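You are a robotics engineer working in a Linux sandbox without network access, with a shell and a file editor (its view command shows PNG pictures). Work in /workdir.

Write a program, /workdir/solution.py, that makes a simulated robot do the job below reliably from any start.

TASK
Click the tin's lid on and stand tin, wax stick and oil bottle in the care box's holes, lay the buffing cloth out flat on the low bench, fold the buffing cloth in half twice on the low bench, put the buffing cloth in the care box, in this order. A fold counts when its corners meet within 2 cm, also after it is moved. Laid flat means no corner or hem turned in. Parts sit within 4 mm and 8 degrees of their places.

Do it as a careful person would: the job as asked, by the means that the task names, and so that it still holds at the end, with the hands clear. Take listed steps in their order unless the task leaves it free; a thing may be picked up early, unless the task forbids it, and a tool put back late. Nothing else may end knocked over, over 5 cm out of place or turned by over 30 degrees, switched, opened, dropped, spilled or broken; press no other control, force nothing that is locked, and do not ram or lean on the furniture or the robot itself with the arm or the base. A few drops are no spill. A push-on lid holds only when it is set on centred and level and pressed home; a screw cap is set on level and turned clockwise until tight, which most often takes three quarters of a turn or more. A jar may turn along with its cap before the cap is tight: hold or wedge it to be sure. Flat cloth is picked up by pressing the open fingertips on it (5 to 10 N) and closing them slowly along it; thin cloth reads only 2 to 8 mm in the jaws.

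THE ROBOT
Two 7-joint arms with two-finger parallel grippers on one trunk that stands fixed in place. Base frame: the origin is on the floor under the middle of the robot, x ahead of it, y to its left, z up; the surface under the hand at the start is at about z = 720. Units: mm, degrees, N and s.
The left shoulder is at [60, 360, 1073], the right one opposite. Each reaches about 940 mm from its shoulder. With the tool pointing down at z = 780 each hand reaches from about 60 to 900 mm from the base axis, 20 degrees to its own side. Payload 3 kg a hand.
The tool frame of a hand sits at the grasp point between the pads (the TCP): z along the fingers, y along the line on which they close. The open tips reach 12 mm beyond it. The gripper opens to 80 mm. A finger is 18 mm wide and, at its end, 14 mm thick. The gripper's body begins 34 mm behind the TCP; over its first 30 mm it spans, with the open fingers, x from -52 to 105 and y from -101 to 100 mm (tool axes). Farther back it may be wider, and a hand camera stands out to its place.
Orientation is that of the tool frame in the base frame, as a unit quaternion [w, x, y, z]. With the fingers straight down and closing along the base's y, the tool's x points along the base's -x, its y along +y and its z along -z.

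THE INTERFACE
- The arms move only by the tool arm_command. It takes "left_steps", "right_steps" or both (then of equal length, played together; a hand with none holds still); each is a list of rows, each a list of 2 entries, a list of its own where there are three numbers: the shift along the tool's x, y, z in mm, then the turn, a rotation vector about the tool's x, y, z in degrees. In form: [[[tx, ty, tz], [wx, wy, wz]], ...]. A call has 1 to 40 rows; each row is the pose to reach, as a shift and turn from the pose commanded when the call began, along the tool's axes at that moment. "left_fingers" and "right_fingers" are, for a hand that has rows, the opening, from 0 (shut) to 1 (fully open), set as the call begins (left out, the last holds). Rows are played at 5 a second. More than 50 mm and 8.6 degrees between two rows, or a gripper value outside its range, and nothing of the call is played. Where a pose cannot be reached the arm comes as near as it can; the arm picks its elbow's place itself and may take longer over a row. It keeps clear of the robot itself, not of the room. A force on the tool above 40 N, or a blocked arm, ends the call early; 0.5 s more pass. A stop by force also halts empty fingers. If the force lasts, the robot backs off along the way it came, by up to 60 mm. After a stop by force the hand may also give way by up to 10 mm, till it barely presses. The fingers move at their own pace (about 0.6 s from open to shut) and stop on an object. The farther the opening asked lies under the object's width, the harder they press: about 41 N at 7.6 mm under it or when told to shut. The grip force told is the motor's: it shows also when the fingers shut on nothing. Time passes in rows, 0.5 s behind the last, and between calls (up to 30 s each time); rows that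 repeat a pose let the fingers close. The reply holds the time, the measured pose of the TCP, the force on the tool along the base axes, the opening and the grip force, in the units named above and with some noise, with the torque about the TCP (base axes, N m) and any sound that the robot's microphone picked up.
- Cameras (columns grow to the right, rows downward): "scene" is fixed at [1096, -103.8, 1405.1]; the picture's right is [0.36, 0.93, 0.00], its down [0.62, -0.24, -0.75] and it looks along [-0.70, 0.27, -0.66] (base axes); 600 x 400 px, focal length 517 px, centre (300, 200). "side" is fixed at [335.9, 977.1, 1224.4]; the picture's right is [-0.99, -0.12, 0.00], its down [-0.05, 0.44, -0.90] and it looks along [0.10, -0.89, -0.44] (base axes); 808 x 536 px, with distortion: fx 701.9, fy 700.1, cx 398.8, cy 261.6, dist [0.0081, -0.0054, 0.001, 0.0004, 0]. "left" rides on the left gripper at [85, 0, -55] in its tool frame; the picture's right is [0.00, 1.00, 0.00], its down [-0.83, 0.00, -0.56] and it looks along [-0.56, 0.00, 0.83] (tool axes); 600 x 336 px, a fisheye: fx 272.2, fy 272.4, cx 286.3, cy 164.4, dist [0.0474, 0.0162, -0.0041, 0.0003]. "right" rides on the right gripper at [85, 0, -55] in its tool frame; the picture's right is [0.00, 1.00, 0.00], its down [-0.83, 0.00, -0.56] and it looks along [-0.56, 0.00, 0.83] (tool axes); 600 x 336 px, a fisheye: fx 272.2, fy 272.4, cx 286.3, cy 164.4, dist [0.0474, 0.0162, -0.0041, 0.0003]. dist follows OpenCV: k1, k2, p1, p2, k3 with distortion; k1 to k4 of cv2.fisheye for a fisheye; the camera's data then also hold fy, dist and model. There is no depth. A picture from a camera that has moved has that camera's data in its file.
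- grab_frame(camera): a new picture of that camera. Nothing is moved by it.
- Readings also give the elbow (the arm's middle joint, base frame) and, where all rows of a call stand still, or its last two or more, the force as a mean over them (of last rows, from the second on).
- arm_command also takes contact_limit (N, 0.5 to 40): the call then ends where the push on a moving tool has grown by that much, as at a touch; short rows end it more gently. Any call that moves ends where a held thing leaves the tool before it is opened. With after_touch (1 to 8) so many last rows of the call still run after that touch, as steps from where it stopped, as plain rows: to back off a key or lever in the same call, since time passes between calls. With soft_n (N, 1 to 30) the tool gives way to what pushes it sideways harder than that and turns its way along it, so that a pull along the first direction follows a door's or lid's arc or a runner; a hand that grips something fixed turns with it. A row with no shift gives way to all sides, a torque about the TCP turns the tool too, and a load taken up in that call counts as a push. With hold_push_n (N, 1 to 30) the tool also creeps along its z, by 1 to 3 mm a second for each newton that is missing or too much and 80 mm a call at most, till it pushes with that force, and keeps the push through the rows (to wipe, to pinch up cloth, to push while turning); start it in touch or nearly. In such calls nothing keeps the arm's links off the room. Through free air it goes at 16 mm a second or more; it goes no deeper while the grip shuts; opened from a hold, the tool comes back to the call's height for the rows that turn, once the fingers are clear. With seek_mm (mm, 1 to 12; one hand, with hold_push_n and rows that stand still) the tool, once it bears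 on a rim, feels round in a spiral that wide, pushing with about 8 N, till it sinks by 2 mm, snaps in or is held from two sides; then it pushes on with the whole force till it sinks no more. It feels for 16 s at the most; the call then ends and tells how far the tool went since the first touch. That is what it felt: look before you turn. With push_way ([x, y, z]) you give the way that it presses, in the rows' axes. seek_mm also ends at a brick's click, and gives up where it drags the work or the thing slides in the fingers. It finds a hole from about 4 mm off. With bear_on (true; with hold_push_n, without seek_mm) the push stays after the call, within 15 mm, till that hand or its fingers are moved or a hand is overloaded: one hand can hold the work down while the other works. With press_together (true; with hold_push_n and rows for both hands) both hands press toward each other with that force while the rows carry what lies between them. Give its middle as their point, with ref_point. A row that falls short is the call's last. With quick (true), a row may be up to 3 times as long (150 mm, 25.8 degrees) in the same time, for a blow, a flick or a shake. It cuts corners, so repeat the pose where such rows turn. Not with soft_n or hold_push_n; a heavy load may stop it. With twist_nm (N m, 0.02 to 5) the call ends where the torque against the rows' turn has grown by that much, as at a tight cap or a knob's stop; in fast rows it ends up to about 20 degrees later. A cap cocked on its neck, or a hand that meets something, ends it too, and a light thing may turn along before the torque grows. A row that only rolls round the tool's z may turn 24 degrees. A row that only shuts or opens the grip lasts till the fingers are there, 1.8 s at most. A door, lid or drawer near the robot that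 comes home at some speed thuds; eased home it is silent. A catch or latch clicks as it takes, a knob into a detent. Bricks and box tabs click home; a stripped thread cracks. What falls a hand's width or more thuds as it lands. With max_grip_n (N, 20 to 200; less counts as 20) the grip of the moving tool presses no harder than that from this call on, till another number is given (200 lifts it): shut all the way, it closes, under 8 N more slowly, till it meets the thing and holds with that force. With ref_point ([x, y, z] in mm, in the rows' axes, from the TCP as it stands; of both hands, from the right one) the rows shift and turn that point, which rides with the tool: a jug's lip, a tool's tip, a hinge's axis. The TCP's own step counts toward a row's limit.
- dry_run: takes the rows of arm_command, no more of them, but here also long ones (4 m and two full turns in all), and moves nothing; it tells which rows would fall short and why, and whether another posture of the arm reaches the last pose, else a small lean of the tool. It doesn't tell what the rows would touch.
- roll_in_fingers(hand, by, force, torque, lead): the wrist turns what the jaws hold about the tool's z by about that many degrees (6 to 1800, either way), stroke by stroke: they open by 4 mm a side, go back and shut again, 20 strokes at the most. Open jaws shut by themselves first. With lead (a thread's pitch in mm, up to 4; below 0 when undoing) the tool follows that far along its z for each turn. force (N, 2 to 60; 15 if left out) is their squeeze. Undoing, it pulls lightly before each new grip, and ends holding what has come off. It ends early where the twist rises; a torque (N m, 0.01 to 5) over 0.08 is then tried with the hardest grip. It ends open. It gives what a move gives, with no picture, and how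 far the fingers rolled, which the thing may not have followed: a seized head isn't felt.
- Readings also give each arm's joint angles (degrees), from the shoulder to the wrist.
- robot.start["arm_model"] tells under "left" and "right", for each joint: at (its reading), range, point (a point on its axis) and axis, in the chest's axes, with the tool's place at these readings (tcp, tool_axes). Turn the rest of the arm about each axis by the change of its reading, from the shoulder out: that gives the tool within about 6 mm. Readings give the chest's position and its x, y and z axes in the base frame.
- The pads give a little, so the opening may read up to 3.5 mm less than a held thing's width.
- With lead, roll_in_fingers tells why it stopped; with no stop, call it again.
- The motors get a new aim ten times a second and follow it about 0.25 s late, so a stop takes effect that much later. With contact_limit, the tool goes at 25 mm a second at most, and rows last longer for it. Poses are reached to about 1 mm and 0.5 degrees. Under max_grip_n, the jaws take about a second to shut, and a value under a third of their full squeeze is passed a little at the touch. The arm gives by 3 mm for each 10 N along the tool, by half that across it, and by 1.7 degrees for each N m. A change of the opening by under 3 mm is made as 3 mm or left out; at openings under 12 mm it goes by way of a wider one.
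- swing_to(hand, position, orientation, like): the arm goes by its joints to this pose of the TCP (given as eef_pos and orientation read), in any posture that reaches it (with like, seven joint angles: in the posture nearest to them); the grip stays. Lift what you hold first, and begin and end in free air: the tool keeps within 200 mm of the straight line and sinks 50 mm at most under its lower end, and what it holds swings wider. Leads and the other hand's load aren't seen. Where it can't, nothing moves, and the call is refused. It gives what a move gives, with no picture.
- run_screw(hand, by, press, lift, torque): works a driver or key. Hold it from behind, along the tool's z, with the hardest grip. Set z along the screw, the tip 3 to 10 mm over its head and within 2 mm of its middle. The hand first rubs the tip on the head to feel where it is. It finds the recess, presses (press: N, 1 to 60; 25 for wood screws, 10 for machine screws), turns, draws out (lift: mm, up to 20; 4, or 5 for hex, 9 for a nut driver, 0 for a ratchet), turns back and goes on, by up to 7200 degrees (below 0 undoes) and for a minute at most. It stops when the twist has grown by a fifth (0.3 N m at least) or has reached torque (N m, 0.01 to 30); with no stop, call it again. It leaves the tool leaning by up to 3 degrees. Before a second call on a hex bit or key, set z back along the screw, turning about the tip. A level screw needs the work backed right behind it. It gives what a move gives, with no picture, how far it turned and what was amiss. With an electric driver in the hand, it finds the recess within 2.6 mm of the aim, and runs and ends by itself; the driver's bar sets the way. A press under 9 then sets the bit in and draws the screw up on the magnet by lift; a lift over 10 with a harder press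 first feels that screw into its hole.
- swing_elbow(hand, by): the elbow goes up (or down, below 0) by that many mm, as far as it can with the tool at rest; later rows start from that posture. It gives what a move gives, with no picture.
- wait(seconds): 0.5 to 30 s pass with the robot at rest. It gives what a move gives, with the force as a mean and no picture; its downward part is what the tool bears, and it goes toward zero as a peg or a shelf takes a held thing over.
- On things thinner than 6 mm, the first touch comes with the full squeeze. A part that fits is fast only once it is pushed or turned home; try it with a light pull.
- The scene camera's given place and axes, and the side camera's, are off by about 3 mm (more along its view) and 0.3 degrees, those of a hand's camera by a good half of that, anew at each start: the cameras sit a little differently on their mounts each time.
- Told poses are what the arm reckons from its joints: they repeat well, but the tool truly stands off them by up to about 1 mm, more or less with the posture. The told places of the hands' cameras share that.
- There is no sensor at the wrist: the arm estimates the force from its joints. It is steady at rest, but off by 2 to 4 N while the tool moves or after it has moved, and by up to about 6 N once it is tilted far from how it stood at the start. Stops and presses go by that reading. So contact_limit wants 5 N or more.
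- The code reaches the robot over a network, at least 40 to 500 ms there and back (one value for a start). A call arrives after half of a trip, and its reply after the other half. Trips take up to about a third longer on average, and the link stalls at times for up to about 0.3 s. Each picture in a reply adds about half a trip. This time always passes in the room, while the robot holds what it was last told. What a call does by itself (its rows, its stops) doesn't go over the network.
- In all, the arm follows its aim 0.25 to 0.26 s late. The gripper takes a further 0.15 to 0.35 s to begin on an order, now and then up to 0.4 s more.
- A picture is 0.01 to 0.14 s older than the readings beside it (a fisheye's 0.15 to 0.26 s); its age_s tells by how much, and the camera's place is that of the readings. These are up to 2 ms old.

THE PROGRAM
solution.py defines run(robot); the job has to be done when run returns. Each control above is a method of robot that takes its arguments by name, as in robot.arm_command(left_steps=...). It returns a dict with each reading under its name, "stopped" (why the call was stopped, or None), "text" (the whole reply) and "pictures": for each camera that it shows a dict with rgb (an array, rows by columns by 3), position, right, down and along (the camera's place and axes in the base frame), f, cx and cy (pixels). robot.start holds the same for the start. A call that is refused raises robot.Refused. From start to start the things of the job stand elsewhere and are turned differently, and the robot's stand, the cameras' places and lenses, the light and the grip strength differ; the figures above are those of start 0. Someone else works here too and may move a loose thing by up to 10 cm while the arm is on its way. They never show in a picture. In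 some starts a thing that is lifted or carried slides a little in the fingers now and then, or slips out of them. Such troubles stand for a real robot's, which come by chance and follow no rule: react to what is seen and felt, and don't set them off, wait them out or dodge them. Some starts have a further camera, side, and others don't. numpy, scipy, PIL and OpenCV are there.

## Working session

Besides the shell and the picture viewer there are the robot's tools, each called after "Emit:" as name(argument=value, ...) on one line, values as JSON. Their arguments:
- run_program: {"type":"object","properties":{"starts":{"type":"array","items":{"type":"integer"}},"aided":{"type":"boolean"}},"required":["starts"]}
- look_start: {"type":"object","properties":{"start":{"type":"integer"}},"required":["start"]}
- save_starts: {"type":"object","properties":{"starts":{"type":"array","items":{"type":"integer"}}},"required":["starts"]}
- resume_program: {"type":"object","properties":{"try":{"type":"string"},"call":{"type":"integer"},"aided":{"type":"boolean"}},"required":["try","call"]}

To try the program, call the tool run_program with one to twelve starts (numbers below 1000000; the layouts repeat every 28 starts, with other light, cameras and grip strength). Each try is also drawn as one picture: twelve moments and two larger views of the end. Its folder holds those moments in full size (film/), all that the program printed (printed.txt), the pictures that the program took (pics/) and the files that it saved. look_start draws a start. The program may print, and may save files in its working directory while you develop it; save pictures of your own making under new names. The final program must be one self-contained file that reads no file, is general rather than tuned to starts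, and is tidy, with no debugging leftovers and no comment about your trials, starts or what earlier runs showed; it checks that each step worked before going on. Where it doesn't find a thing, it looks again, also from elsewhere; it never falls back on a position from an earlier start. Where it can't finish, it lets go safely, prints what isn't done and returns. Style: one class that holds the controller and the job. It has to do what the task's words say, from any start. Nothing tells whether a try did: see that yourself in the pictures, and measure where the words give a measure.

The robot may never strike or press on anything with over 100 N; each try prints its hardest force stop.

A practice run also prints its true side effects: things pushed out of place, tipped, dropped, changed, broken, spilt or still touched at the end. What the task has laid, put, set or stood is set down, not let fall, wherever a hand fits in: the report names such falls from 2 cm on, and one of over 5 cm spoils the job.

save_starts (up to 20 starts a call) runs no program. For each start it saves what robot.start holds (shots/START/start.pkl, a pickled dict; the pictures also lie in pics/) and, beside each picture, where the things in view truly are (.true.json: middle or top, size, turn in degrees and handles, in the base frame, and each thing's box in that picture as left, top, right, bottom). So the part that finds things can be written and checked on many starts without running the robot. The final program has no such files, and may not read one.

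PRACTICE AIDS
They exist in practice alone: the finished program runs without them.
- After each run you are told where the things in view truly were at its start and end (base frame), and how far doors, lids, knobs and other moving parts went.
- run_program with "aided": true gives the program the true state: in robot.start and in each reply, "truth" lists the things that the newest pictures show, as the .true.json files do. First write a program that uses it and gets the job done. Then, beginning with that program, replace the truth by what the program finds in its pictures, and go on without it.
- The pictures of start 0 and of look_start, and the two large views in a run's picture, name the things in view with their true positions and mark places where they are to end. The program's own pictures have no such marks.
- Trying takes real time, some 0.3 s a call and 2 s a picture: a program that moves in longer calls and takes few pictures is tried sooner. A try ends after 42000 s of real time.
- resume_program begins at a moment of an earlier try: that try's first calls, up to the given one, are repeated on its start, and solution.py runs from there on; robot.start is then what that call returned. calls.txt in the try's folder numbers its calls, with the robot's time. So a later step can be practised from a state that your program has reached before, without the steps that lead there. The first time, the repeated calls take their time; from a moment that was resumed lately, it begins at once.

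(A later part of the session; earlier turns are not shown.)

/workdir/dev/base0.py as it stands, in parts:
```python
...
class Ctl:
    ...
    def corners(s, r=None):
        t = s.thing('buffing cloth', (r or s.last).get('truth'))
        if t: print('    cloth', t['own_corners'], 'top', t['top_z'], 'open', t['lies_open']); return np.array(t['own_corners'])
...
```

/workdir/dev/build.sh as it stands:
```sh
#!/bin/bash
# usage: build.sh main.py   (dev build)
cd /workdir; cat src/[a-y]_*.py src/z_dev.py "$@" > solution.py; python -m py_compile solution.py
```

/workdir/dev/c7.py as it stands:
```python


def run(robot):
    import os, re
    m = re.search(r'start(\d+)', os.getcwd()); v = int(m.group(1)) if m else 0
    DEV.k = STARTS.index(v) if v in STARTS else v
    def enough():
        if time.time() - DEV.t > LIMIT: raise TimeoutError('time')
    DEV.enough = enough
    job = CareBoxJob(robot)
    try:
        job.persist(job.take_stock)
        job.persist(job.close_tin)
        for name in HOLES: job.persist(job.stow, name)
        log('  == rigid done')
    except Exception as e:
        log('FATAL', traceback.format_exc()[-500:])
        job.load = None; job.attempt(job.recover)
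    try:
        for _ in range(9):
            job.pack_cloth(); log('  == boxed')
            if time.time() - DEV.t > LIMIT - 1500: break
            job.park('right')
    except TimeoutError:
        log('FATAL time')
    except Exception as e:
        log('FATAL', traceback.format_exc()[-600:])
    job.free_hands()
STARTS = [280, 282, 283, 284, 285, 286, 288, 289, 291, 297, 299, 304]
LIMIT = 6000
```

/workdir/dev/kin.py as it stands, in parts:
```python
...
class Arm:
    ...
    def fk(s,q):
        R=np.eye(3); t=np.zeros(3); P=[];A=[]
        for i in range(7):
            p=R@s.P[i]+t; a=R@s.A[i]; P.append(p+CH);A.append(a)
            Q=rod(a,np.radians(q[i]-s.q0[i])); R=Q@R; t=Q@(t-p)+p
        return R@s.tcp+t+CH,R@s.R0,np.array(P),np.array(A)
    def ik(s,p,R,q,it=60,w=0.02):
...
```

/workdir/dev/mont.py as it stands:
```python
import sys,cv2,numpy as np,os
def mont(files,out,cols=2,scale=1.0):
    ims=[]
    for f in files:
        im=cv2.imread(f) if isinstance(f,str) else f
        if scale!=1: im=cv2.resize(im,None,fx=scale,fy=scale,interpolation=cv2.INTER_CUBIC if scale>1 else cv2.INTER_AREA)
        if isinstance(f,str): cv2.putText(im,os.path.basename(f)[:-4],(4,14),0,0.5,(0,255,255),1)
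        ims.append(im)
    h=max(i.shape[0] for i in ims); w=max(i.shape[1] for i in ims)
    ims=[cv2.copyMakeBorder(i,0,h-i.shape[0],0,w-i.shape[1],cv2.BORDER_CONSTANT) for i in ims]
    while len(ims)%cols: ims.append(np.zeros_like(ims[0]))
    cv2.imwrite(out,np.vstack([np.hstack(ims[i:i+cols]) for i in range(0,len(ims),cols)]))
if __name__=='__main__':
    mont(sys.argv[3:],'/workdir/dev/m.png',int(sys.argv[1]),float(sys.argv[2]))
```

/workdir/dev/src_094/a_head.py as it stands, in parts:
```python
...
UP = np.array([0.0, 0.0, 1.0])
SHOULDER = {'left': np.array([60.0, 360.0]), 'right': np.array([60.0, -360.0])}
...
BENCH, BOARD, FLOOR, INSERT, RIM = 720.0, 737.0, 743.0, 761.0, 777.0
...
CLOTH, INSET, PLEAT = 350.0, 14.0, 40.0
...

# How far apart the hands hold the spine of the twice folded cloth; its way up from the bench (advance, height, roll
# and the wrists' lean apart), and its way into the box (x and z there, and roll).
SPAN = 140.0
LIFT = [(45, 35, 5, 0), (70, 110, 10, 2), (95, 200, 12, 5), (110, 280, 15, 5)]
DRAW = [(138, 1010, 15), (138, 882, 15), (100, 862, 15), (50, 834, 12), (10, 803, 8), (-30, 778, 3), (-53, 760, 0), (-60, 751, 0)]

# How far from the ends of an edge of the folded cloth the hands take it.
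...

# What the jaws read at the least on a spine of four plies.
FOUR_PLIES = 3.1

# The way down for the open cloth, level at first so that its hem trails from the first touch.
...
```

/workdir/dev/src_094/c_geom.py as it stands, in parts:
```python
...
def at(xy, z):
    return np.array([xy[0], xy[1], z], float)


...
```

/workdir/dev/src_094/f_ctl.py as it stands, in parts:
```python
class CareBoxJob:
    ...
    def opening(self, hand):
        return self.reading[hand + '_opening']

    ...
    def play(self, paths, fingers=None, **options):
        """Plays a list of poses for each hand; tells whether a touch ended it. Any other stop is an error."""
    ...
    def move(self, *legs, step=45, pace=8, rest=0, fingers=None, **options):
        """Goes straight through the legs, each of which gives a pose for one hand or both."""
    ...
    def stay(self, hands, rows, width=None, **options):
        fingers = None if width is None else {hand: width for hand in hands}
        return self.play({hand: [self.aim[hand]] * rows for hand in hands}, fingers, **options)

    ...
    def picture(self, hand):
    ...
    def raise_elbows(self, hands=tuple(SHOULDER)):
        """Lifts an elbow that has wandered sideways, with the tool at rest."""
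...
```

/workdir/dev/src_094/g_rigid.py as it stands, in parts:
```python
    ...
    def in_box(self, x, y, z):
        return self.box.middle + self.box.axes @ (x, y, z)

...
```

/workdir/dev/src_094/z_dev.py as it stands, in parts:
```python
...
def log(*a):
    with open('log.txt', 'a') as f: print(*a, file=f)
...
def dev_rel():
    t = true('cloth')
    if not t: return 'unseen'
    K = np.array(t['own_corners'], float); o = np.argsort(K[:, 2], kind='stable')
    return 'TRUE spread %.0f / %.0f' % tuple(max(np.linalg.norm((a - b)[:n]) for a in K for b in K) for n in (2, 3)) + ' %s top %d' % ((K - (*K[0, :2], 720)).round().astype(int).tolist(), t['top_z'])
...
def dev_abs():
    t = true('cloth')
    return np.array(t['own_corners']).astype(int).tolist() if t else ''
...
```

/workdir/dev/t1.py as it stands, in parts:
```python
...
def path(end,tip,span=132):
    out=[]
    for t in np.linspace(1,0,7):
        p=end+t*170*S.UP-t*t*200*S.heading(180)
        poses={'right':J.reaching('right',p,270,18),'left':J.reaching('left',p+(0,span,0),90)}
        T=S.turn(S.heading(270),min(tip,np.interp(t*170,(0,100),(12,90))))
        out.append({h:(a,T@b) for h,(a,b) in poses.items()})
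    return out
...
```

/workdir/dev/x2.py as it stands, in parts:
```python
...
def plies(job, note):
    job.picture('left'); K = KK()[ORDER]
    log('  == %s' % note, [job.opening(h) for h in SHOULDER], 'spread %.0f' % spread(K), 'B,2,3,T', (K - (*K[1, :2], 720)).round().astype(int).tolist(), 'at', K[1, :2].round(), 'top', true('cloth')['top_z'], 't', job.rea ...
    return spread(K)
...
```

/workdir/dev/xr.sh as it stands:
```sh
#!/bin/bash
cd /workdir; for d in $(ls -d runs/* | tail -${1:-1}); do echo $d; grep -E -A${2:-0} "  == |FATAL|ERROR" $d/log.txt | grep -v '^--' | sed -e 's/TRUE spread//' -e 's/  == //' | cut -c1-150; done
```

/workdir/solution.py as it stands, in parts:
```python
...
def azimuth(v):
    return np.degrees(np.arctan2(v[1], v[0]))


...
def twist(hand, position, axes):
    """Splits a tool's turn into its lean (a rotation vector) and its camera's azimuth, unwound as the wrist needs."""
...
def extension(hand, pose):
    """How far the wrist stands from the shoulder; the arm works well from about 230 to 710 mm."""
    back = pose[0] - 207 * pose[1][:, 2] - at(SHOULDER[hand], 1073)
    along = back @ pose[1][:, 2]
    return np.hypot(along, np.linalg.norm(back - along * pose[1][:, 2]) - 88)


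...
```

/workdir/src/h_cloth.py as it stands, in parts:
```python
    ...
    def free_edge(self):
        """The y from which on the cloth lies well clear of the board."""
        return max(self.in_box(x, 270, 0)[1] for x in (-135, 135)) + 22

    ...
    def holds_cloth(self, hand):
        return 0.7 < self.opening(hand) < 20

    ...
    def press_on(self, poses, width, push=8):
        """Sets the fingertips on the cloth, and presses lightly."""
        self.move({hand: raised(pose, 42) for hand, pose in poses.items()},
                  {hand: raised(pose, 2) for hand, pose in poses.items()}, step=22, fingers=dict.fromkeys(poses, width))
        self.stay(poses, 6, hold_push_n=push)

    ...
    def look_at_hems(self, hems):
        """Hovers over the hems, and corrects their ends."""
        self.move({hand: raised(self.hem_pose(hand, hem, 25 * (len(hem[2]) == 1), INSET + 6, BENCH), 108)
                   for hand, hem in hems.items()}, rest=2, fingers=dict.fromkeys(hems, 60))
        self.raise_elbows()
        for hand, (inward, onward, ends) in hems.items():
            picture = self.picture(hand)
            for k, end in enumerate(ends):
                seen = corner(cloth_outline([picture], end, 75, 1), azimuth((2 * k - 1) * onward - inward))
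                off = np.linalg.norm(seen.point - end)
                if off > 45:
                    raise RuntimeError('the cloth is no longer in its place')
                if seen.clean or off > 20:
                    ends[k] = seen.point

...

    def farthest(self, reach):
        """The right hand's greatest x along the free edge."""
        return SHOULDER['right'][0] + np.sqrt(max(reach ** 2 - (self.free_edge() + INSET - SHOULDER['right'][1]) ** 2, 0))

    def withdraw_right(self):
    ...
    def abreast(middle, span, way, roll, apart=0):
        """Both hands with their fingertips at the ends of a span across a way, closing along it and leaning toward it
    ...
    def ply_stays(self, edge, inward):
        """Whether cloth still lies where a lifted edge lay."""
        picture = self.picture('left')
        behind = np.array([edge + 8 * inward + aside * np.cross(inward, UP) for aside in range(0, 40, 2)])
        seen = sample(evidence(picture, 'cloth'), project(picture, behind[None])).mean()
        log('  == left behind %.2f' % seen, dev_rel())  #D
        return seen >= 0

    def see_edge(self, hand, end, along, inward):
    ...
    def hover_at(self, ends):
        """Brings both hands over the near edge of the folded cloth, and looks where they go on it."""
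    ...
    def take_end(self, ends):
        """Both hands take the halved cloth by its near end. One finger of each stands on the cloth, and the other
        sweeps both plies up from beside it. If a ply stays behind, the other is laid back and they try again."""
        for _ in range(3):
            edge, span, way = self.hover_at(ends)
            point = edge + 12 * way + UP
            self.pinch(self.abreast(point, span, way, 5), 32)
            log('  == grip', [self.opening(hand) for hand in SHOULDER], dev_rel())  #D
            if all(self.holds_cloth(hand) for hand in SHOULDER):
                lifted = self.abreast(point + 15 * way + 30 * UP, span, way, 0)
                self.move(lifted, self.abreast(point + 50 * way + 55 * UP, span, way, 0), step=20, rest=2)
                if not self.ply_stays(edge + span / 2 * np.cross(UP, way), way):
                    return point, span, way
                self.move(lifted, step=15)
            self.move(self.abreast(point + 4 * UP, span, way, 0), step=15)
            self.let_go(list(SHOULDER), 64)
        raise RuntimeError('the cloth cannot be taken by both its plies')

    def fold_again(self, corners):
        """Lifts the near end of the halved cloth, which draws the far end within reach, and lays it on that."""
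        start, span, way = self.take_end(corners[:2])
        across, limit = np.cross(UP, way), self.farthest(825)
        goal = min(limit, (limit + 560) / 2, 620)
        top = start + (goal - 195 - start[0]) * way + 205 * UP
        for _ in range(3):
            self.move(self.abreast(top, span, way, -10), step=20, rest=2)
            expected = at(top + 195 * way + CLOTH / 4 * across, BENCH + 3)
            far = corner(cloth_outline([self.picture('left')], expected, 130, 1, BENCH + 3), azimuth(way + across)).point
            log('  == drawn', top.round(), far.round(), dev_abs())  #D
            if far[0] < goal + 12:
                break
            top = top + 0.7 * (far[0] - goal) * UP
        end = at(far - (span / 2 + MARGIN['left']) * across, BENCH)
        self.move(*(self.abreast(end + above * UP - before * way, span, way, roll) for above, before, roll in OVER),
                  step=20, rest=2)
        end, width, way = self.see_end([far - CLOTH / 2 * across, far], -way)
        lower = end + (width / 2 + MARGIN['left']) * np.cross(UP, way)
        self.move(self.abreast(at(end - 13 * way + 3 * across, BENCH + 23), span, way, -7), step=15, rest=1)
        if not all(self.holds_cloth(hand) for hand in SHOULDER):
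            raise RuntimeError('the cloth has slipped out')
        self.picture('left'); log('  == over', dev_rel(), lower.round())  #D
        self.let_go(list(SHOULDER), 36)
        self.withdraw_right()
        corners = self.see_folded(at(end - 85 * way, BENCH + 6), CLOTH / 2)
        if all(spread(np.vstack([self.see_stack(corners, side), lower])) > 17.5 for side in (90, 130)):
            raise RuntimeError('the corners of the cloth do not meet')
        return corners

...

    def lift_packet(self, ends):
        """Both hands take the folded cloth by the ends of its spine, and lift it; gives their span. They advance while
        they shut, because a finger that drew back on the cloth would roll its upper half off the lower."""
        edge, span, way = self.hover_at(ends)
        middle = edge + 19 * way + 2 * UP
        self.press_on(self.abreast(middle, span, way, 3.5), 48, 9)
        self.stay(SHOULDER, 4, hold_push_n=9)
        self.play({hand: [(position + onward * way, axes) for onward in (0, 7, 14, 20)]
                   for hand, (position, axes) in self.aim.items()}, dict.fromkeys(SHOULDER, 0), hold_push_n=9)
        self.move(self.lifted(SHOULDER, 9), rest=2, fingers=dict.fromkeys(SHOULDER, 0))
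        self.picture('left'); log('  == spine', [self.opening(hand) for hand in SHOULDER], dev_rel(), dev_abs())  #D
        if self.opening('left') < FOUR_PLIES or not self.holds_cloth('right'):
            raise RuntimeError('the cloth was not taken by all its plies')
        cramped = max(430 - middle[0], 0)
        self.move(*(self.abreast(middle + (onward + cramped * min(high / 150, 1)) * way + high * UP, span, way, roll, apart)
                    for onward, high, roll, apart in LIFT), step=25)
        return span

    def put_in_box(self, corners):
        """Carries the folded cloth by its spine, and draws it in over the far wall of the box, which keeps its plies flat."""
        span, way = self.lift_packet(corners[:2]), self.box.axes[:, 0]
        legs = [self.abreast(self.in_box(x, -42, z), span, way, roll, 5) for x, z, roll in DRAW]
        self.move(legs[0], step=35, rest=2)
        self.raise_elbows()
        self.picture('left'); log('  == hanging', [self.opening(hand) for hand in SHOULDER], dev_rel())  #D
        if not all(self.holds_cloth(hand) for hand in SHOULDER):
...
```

Emit:
resume_program(try="094_start280", call=261, aided=true)

```text
start 280: the program ran to its end; ended at 544 s after 16 calls; force stops 0; side effects: care cloth is still touched; picture: runs/097_start280/film.png
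truly, at the start (base frame, mm): polish tin middle [378.0, 172.0, 754.0], turned -50.0 degrees; wax stick middle [545.0, 138.0, 768.0], turned -82.0 degrees; oil bottle middle [600.0, 138.0, 783.0], turned -90.0 degrees; polish lid middle [488.0, 138.0, 743.0], turned -90.0 degrees; buffing cloth middle [473.0, 325.0, 741.0], its own corners [[433.0, 428.0, 721.0], [475.0, 312.0, 721.0], [546.0, 234.0, 721.0], [396.0, 324.0, 721.0]], 22% lying open; low bench top [633.0, 340.0, 720.0], turned -90.0 degrees; care box top [500.0, -119.0, 743.0], turned -90.0 degrees; care box middle [500.0, -80.0, 757.0], turned -90.0 degrees; care kit board middle [500.0, -30.0, 735.0], turned -90.0 degrees
truly, at the end (base frame, mm): polish tin middle [435.0, 35.0, 760.0], turned -166.0 degrees; wax stick middle [511.0, 37.0, 774.0], turned -89.0 degrees; oil bottle middle [572.0, 36.0, 789.0], turned -90.0 degrees; polish lid middle [435.0, 35.0, 775.0], turned -111.0 degrees; buffing cloth middle [505.0, -112.0, 749.0], its own corners [[586.0, -28.0, 750.0], [572.0, -28.0, 751.0], [587.0, -28.0, 744.0], [580.0, -21.0, 747.0]], 23% lying open; low bench top [633.0, 340.0, 720.0], turned -90.0 degrees; care box top [500.0, -119.0, 743.0], turned -90.0 degrees; care box middle [500.0, -80.0, 757.0], turned -90.0 degrees; care kit board middle [500.0, -30.0, 735.0], turned -90.0 degrees
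truly, parts that move: first castor wheel turns from 0 (shut) to 360 (open) degrees: -0 at the start, -0 to -0 on the way, -0 at the end; first castor fork turns from 0 (shut) to 360 (open) degrees: 0 at the start, 0 to 0 on the way, 0 at the end
```

```bash
cd /workdir; dev/xr.sh; d=$(ls -d runs/* | tail -1); grep -E "^  #[0-9]+ [lr] " $d/log.txt | cut -c1-170 | head -12
```

```text
runs/097_start280
pressed [48.0, 48.0] spread 18 B,2,3,T [[-2, -13, 1], [0, 0, 2], [9, -1, 8], [1, -5, 8]] at [619. 399.] top 744.0 t 523.7
shut [4.5, 7.0] spread 18 B,2,3,T [[-3, -11, 1], [0, 0, 3], [9, 0, 8], [-3, -2, 8]] at [672. 404.] top 750.0 t 526.4
spine [4.5, 3.8] spread 17 B,2,3,T [[-2, -12, 1], [0, 0, 3], [8, 0, 7], [-6, -2, 8]] at [672. 406.] top 763.0 t 528.8
lifted [4.5, 3.8] spread 37 B,2,3,T [[-4, 7, 131], [0, 0, 144], [20, 7, 145], [19, 9, 160]] at [613. 392.] top 1034.0 t 533.1
hanging [4.5, 3.8] spread 39 B,2,3,T [[0, 5, 132], [0, 0, 146], [24, 6, 146], [24, 9, 162]] at [635. -40.] top 1035.0 t 537.3
down [4.5, 4.2] spread 17 B,2,3,T [[7, -7, 24], [0, 0, 27], [6, -7, 30], [-8, -7, 31]] at [580. -21.] top 777.0 t 543.1
  #3 l t=520.3 rt=2483 n=5  at [464. 375. 742.] err [-0.2  1.4 -0. ] 0.2 F [ 2.  0. -0.] op 48.0 J [-18, 26, 12, 153, -5, -1, -90]  
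  #3 r t=520.3 rt=2483 n=5  at [472. 229. 742.] err [0.3 0.1 0.6] 0.4 F [1. 2. 2.] op 47.7 J [56, 53, -1, 92, 20, 21, -55]  
  #4 l t=522.3 rt=2501 n=6 hold_p at [465. 374. 735.] err [ 0.8  0.3 -6.7] 0.3 F [-2. -1. 11.] op 48.0 J [-17, 27, 11, 152, -5, -2, -89]  
  #4 r t=522.3 rt=2501 n=6 hold_p at [473. 230. 736.] err [ 0.8  1.5 -5.1] 0.5 F [ 1. -6. 11.] op 48.0 J [56, 54, -1, 91, 20, 22, -55]  
  #5 l t=523.7 rt=2514 n=3 hold_p at [465. 374. 735.] err [ 0.   0.  -0.1] 0.3 F [-2. -1. 14.] op 48.0 J [-17, 27, 10, 152, -5, -2, -89]  
  #5 r t=523.7 rt=2514 n=3 hold_p at [473. 230. 736.] err [0. 0. 0.] 0.0 F [ 1. -6. 11.] op 48.0 J [56, 54, -1, 91, 20, 22, -56]  
  #7 l t=526.4 rt=2552 n=5 hold_p at [535. 377. 736.] err [-0.1 -1.   1.1] 0.5 F [-3. -3.  8.] op 4.5 J [-16, 31, 11, 140, -6, 5, -89]  
  #7 r t=526.4 rt=2552 n=5 hold_p at [542. 236. 736.] err [-0.6  1.9 -0.5] 0.8 F [-2.  1. 10.] op 7.0 J [52, 62, -2, 76, 17, 29, -57]  
  #9 l t=528.8 rt=2592 n=3  at [534. 378. 749.] err [-0.3  0.5 -4.9] 0.5 F [ 0. -3. -4.] op 4.5 J [-18, 29, 13, 141, -5, 8, -89]  
  #9 r t=528.8 rt=2592 n=3  at [543. 232. 749.] err [ 0.7 -0.7 -4.5] 0.6 F [1. 3. 1.] op 3.8 J [51, 60, -1, 78, 18, 30, -57]  
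  #11 l t=533.1 rt=2651 n=15  at [ 611.  382. 1020.] err [-0.1 -0.3  0.8] 0.3 F [ 0.  0. -4.] op 4.5 J [-26, -2, 23, 133, 10, 34, -98]  
  #11 r t=533.1 rt=2651 n=15  at [ 619.  237. 1020.] err [-0.4  0.5  0.4] 0.3 F [0. 1. 2.] op 3.8 J [53, 43, -9, 69, 9, 47, -53]  
```

```bash
cd /workdir; ls -d runs/* | tail -2; ls runs/097_start280; python dev/show.py raw 3 1.0 runs/097_start280/p006_*.pkl runs/097_start280/p008_*.pkl runs/097_start280/p010_*.pkl runs/097_start280/p012_*.pkl runs/097_start280/p014_*.pkl runs/097_start280/p016_*.pkl
```

```text
runs/096_start1
runs/097_start280
calls.txt
film
film.png
log.txt
p001_see_edge.pkl
p002_see_edge.pkl
p006_plies.pkl
p008_plies.pkl
p010_plies.pkl
p012_plies.pkl
p014_plies.pkl
p016_plies.pkl
pics
printed.txt
solution.py
```

View /workdir/dev/m.png

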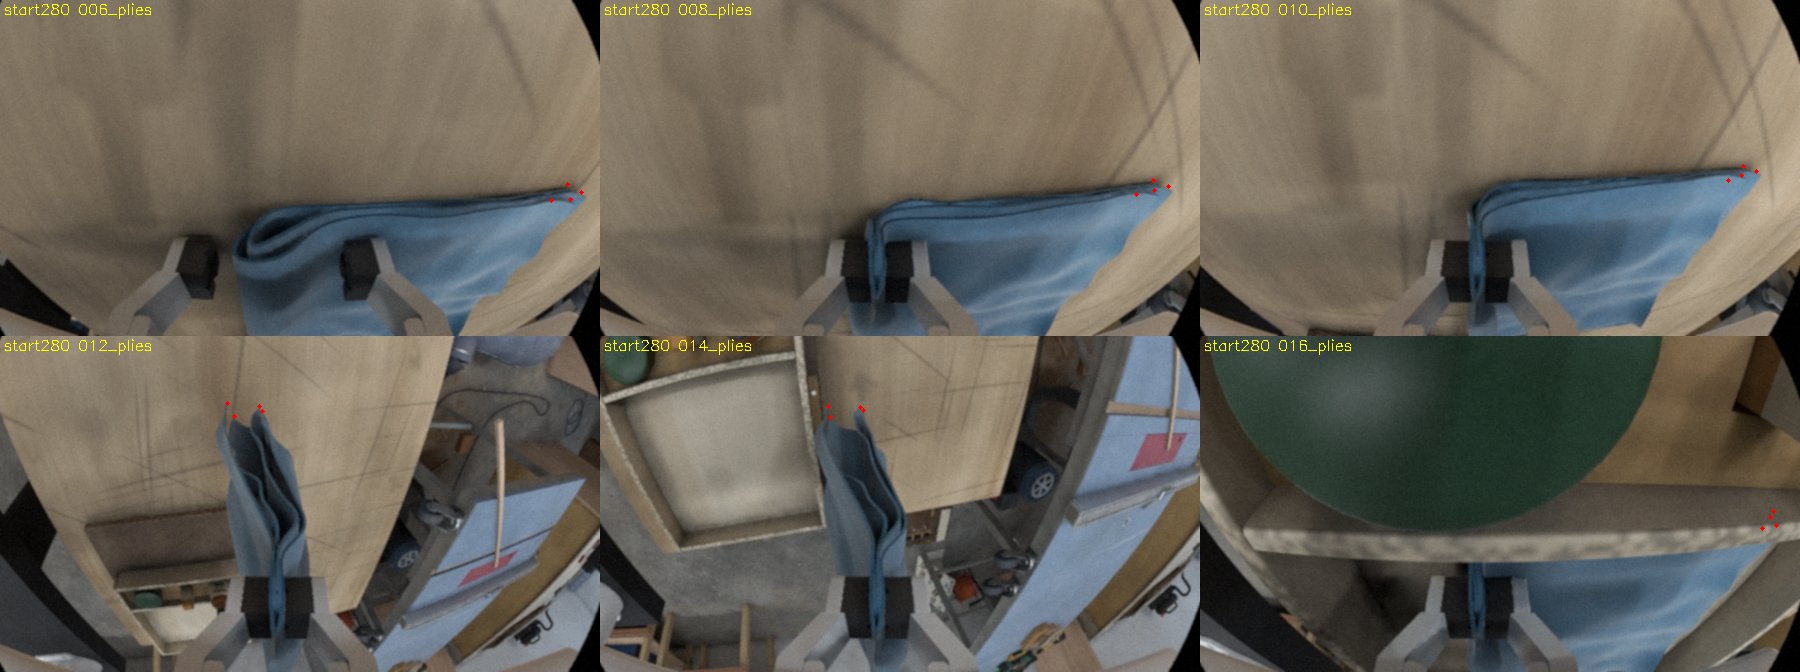

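```bash
cd /workdir
python - <<'E'
import re
def sub(path, old, new):
    s=open(path).read(); assert s.count(old)==1, (path, old[:50], s.count(old)); open(path,'w').write(s.replace(old,new))
A='src/a_head.py'; H='src/h_cloth.py'
sub(A,'''# How far apart the hands hold the spine of the twice folded cloth; its way up from the bench (advance, height, roll
# and the wrists' lean apart), and its way into the box (x and z there, and roll).
SPAN = 140.0
LIFT = [(45, 35, 5, 0), (70, 110, 10, 2), (95, 200, 12, 5), (110, 280, 15, 5)]
DRAW = [(138, 1010, 15), (138, 882, 15), (100, 862, 15), (50, 834, 12), (10, 803, 8), (-30, 778, 3), (-53, 760, 0), (-60, 751, 0)]
''','''# How far apart the hands hold the spine of the twice folded cloth, and how much more their wrists then lean apart.
SPAN, APART = 140.0, 5

# The spine's way along the bench while the fingers shut, up from there (advance and height),
# and into the box (x and z there, and the hands' roll).
DRAG = [10, 25, 40, 55, 70]
LIFT = [(22, 35), (47, 110), (72, 200)]
DRAW = [(138, 1010, 15), (138, 882, 15), (100, 862, 15), (50, 834, 12), (10, 803, 8), (-30, 778, 3), (-53, 760, 0),
        (-60, 751, 0)]
''')
sub(A,'''# What the jaws read at the least on a spine of four plies.
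FOUR_PLIES = 3.1
''','''# What the jaws read on a spine of four plies, at the least and at the most.
FOUR_PLIES = 3.1, 9.0
''')
sub(H,"        return seen >= 0\n","        return seen > -0.8\n")
sub(H,'''        sweeps both plies up from beside it. If a ply stays behind, the other is laid back and they try again."""
        for _ in range(3):''','''        sweeps both plies up from beside it. If a ply stays behind, the other is laid back and they try again, and then
        hold the end deeper. Gives where they took it, their span, the way along the cloth and how deep they hold it."""
        for deep in (13, 25, 25):''')
sub(H,"                    return point, span, way\n","                    return point, span, way, deep\n")
sub(H,'''        start, span, way = self.take_end(corners[:2])
        across, limit = np.cross(UP, way), self.farthest(825)
        goal = min(limit, (limit + 560) / 2, 620)
''','''        start, span, way, deep = self.take_end(corners[:2])
        across = np.cross(UP, way)
        goal = np.clip(self.farthest(800, (start + 200 * way - span / 2 * across)[1]), min(self.farthest(825), 540), 620)
''')
sub(H,"at(end - 13 * way + 3 * across, BENCH + 23)","at(end - deep * way + 3 * across, BENCH + 23)")
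sub(H,'''    def farthest(self, reach):
        """The right hand's greatest x along the free edge."""
        return SHOULDER['right'][0] + np.sqrt(max(reach ** 2 - (self.free_edge() + INSET - SHOULDER['right'][1]) ** 2, 0))
''','''    def farthest(self, reach, y=None):
        """The right hand's greatest x at a given y, or else along the free edge."""
        aside = (self.free_edge() + INSET if y is None else y) - SHOULDER['right'][1]
        return SHOULDER['right'][0] + np.sqrt(max(reach ** 2 - aside ** 2, 0))
''')
s=open(H).read(); a=s.index('    def lift_packet'); b=s.index("        self.raise_elbows()\n        self.picture('left'); log('  == hanging'")
s=s[:a]+'''    def lift_packet(self, ends):
        """Both hands take the folded cloth by the ends of its spine, and lift it; gives their span. They advance faster
        than they shut, because a finger that drew back on the cloth would roll its outer ply off the others."""
        edge, span, way = self.hover_at(ends)
        middle, shut = edge + 19 * way + 2 * UP, dict.fromkeys(SHOULDER, 0)
        self.press_on(self.abreast(middle, span, way, 3.5, APART), 48, 12)
        self.stay(SHOULDER, 3, hold_push_n=12)
        self.play({hand: [(position + onward * way, axes) for onward in DRAG]
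                   for hand, (position, axes) in self.aim.items()}, shut, hold_push_n=12)
        middle = middle + DRAG[-1] * way
        self.move(self.abreast(middle + 14 * UP, span, way, 3.5, APART), step=9, rest=2, fingers=shut)
        self.picture('left'); log('  == spine', [self.opening(hand) for hand in SHOULDER], dev_rel(), dev_abs())  #D
        if not (FOUR_PLIES[0] <= self.opening('left') < FOUR_PLIES[1] and self.holds_cloth('right')):
            raise RuntimeError('the cloth was not taken by all its plies')
        way_up = [middle + onward * way + high * UP for onward, high in LIFT] + [at((620, middle[1] - 100), DRAW[0][1])]
        self.move(*(self.abreast(point, span, way, 5, APART) for point in way_up), step=25)
        return span

    def put_in_box(self, corners):
        """Carries the folded cloth by its spine, and draws it in over the far wall of the box, which keeps its plies flat."""
        span, way = self.lift_packet(corners[:2]), self.box.axes[:, 0]
        legs = [self.abreast(self.in_box(x, -42, z), span, way, roll, APART) for x, z, roll in DRAW]
        beyond = self.in_box(max(620 - self.bench[0], DRAW[0][0]), -42, DRAW[0][1])
        self.move(self.abreast(beyond, span, way, 5, APART), legs[0], step=35, rest=2)
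'''+s[b:]
open(H,'w').write(s)
E
for d in runs/094_*; do echo -n "${d: -3} "; grep -E "^  #[0-9]+ [lr] t=" $d/log.txt | tail -1 | cut -d' ' -f5,6 | tr '\n' ' '; grep -E "== folded 350" $d/log.txt | sed -e 's/.*folded 350//' -e 's/TRUE open [0-9.]* top [0-9]* //' -e 's/ diag.*//' -e 's/\. / /g' | tr '\n' '|'; echo; done
```

```text
280 t=1433.2 rt=6478 .0 [170 352 174 365.] stray 4 sides [6, 347, 13, 353]|.0 [169 352 171 362.] stray 5 sides [354, 4, 353, 8]|.0 [172 351 170 363.] stray 5 sides [10, 347, 5, 353]|
282 t=1278.6 rt=6214 .0 [172 347 169 358.] stray 5 sides [28, 353, 10, 350]|
283 t=1397.3 rt=6413 .0 [172 351 169 362.] stray 4 sides [10, 348, 11, 350]|.0 [170 351 170 356.] stray 4 sides [5, 353, 2, 354]|
284 t=1573.6 rt=6027 .0 [170 349 169 359.] stray 6 sides [353, 8, 352, 4]|
285 t=1226.8 rt=6034 .0 [173 356 170 359.] stray 5 sides [7, 352, 10, 358]|
286 t=1302.5 rt=6132 .0 [174 356 172 364.] stray 3 sides [9, 352, 12, 356]|.0 [172 351 171 358.] stray 7 sides [350, 3, 350, 6]|
288 t=1233.4 rt=6019 .0 [167 350 166 351.] stray 9 sides [18, 355, 14, 352]|.0 [173 349 166 358.] stray 5 sides [352, 11, 353, 5]|
289 t=1226.7 rt=6051 .0 [174 354 170 359.] stray 6 sides [352, 7, 350, 31]|
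291 t=1337.9 rt=6162 .0 [173 353 172 365.] stray 4 sides [352, 7, 356, 6]|
297 t=1296.3 rt=6144 .0 [171 351 171 359.] stray 4 sides [7, 348, 18, 354]|
299 t=1299.9 rt=6675 .0 [170 351 172 358.] stray 4 sides [354, 6, 350, 8]|
304 t=1363.1 rt=6285 .0 [171 353 172 362.] stray 5 sides [11, 349, 5, 355]|.0 [173 355 172 362.] stray 4 sides [350, 9, 355, 10]|
```

```bash
cd /workdir; dev/build.sh dev/c7.py; cat > dev/t_pack3.py <<'E'
import sys; sys.path.insert(0,'dev'); sys.path.insert(0,'.')
from kin import L, Rr
import solution as S, numpy as np
from multiprocessing import Pool
J=S.CareBoxJob; way=np.array([1.,0,0]); UP=S.UP
def one(b):
    bx,by=b; fe=by+292; span=143; y=fe+18+span/2
    f=lambda r,yy: 60+np.sqrt(r*r-(yy+360)**2)
    far=np.clip(f(800,y-span/2),min(f(825,fe+14),540),620)
    mid=np.array([far+8-175+19,y,727.]); m2=mid+70*way
    legs=[J.abreast(mid+13*way+90*UP,140,way,0),J.abreast(mid,span,way,3.5,5),J.abreast(m2,span,way,3.5,5)]
    legs+=[J.abreast(p,span,way,5,5) for p in [m2+o*way+h*UP for o,h in S.LIFT]+[S.at((620,y-100),1010),np.array([max(620,bx+138),by-42,1010.])]]
    legs+=[J.abreast(np.array([bx+x,by-42.,z]),span,way,r,5) for x,z,r in S.DRAW]
    q={}; worst=[]; j3=[]
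    for h,A in (('left',L),('right',Rr)):
        p=legs[0][h]; reach=S.azimuth(p[0][:2]-S.SHOULDER[h]); roll=S.twist(h,*p)[1]-180-reach; sg=1 if h=='right' else -1
        q[h]=A.ik(*p,[sg*reach,20,0,110,0,60,-sg*roll])[0]
    for k,l in enumerate(legs[1:],1):
        for h,A in (('left',L),('right',Rr)):
            q[h]=A.move(q[h],*l[h],verbose=False); e=np.linalg.norm(A.fk(q[h])[0]-l[h][0])
            if e>1: worst.append((k,h[0],round(e)))
        j3.append(int(q['left'][2]))
    return b,round(far),'Rext',max(round(S.extension('right',l['right'])) for l in legs),'Rsplay',sorted({int(round(np.degrees(np.arcsin(l['right'][1][1,2])))) for l in legs}),worst,'LJ3',j3[::2]
with Pool(4) as p:
    for r in p.map(one,((500,-180),(450,-180),(450,-130),(500,-80),(450,-80),(450,-30),(500,20),(450,20))): print(*r)
E
timeout 100 python dev/t_pack3.py
```

```text
(500, -180) 620 Rext 605 Rsplay [10, 15] [] LJ3 [10, 6, 4, 13, 7, 7, 12, 14]
(450, -180) 620 Rext 605 Rsplay [10, 15] [] LJ3 [10, 6, 4, 13, 8, 8, 13, 14]
(450, -130) 620 Rext 637 Rsplay [10, 15] [] LJ3 [11, 6, 4, 15, 10, 9, 14, 16]
(500, -80) 600 Rext 658 Rsplay [10, 15] [] LJ3 [13, 7, 4, 17, 11, 10, 15, 16]
(450, -80) 600 Rext 658 Rsplay [10, 15] [] LJ3 [13, 7, 4, 17, 11, 10, 16, 16]
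(450, -30) 540 Rext 656 Rsplay [10, 15] [] LJ3 [21, 9, 0, 17, 11, 10, 15, 16]
(500, 20) 518 Rext 686 Rsplay [10, 15] [] LJ3 [22, 9, 0, 18, 12, 11, 16, 16]
(450, 20) 518 Rext 686 Rsplay [10, 15] [] LJ3 [22, 9, 0, 19, 13, 11, 16, 16]
```

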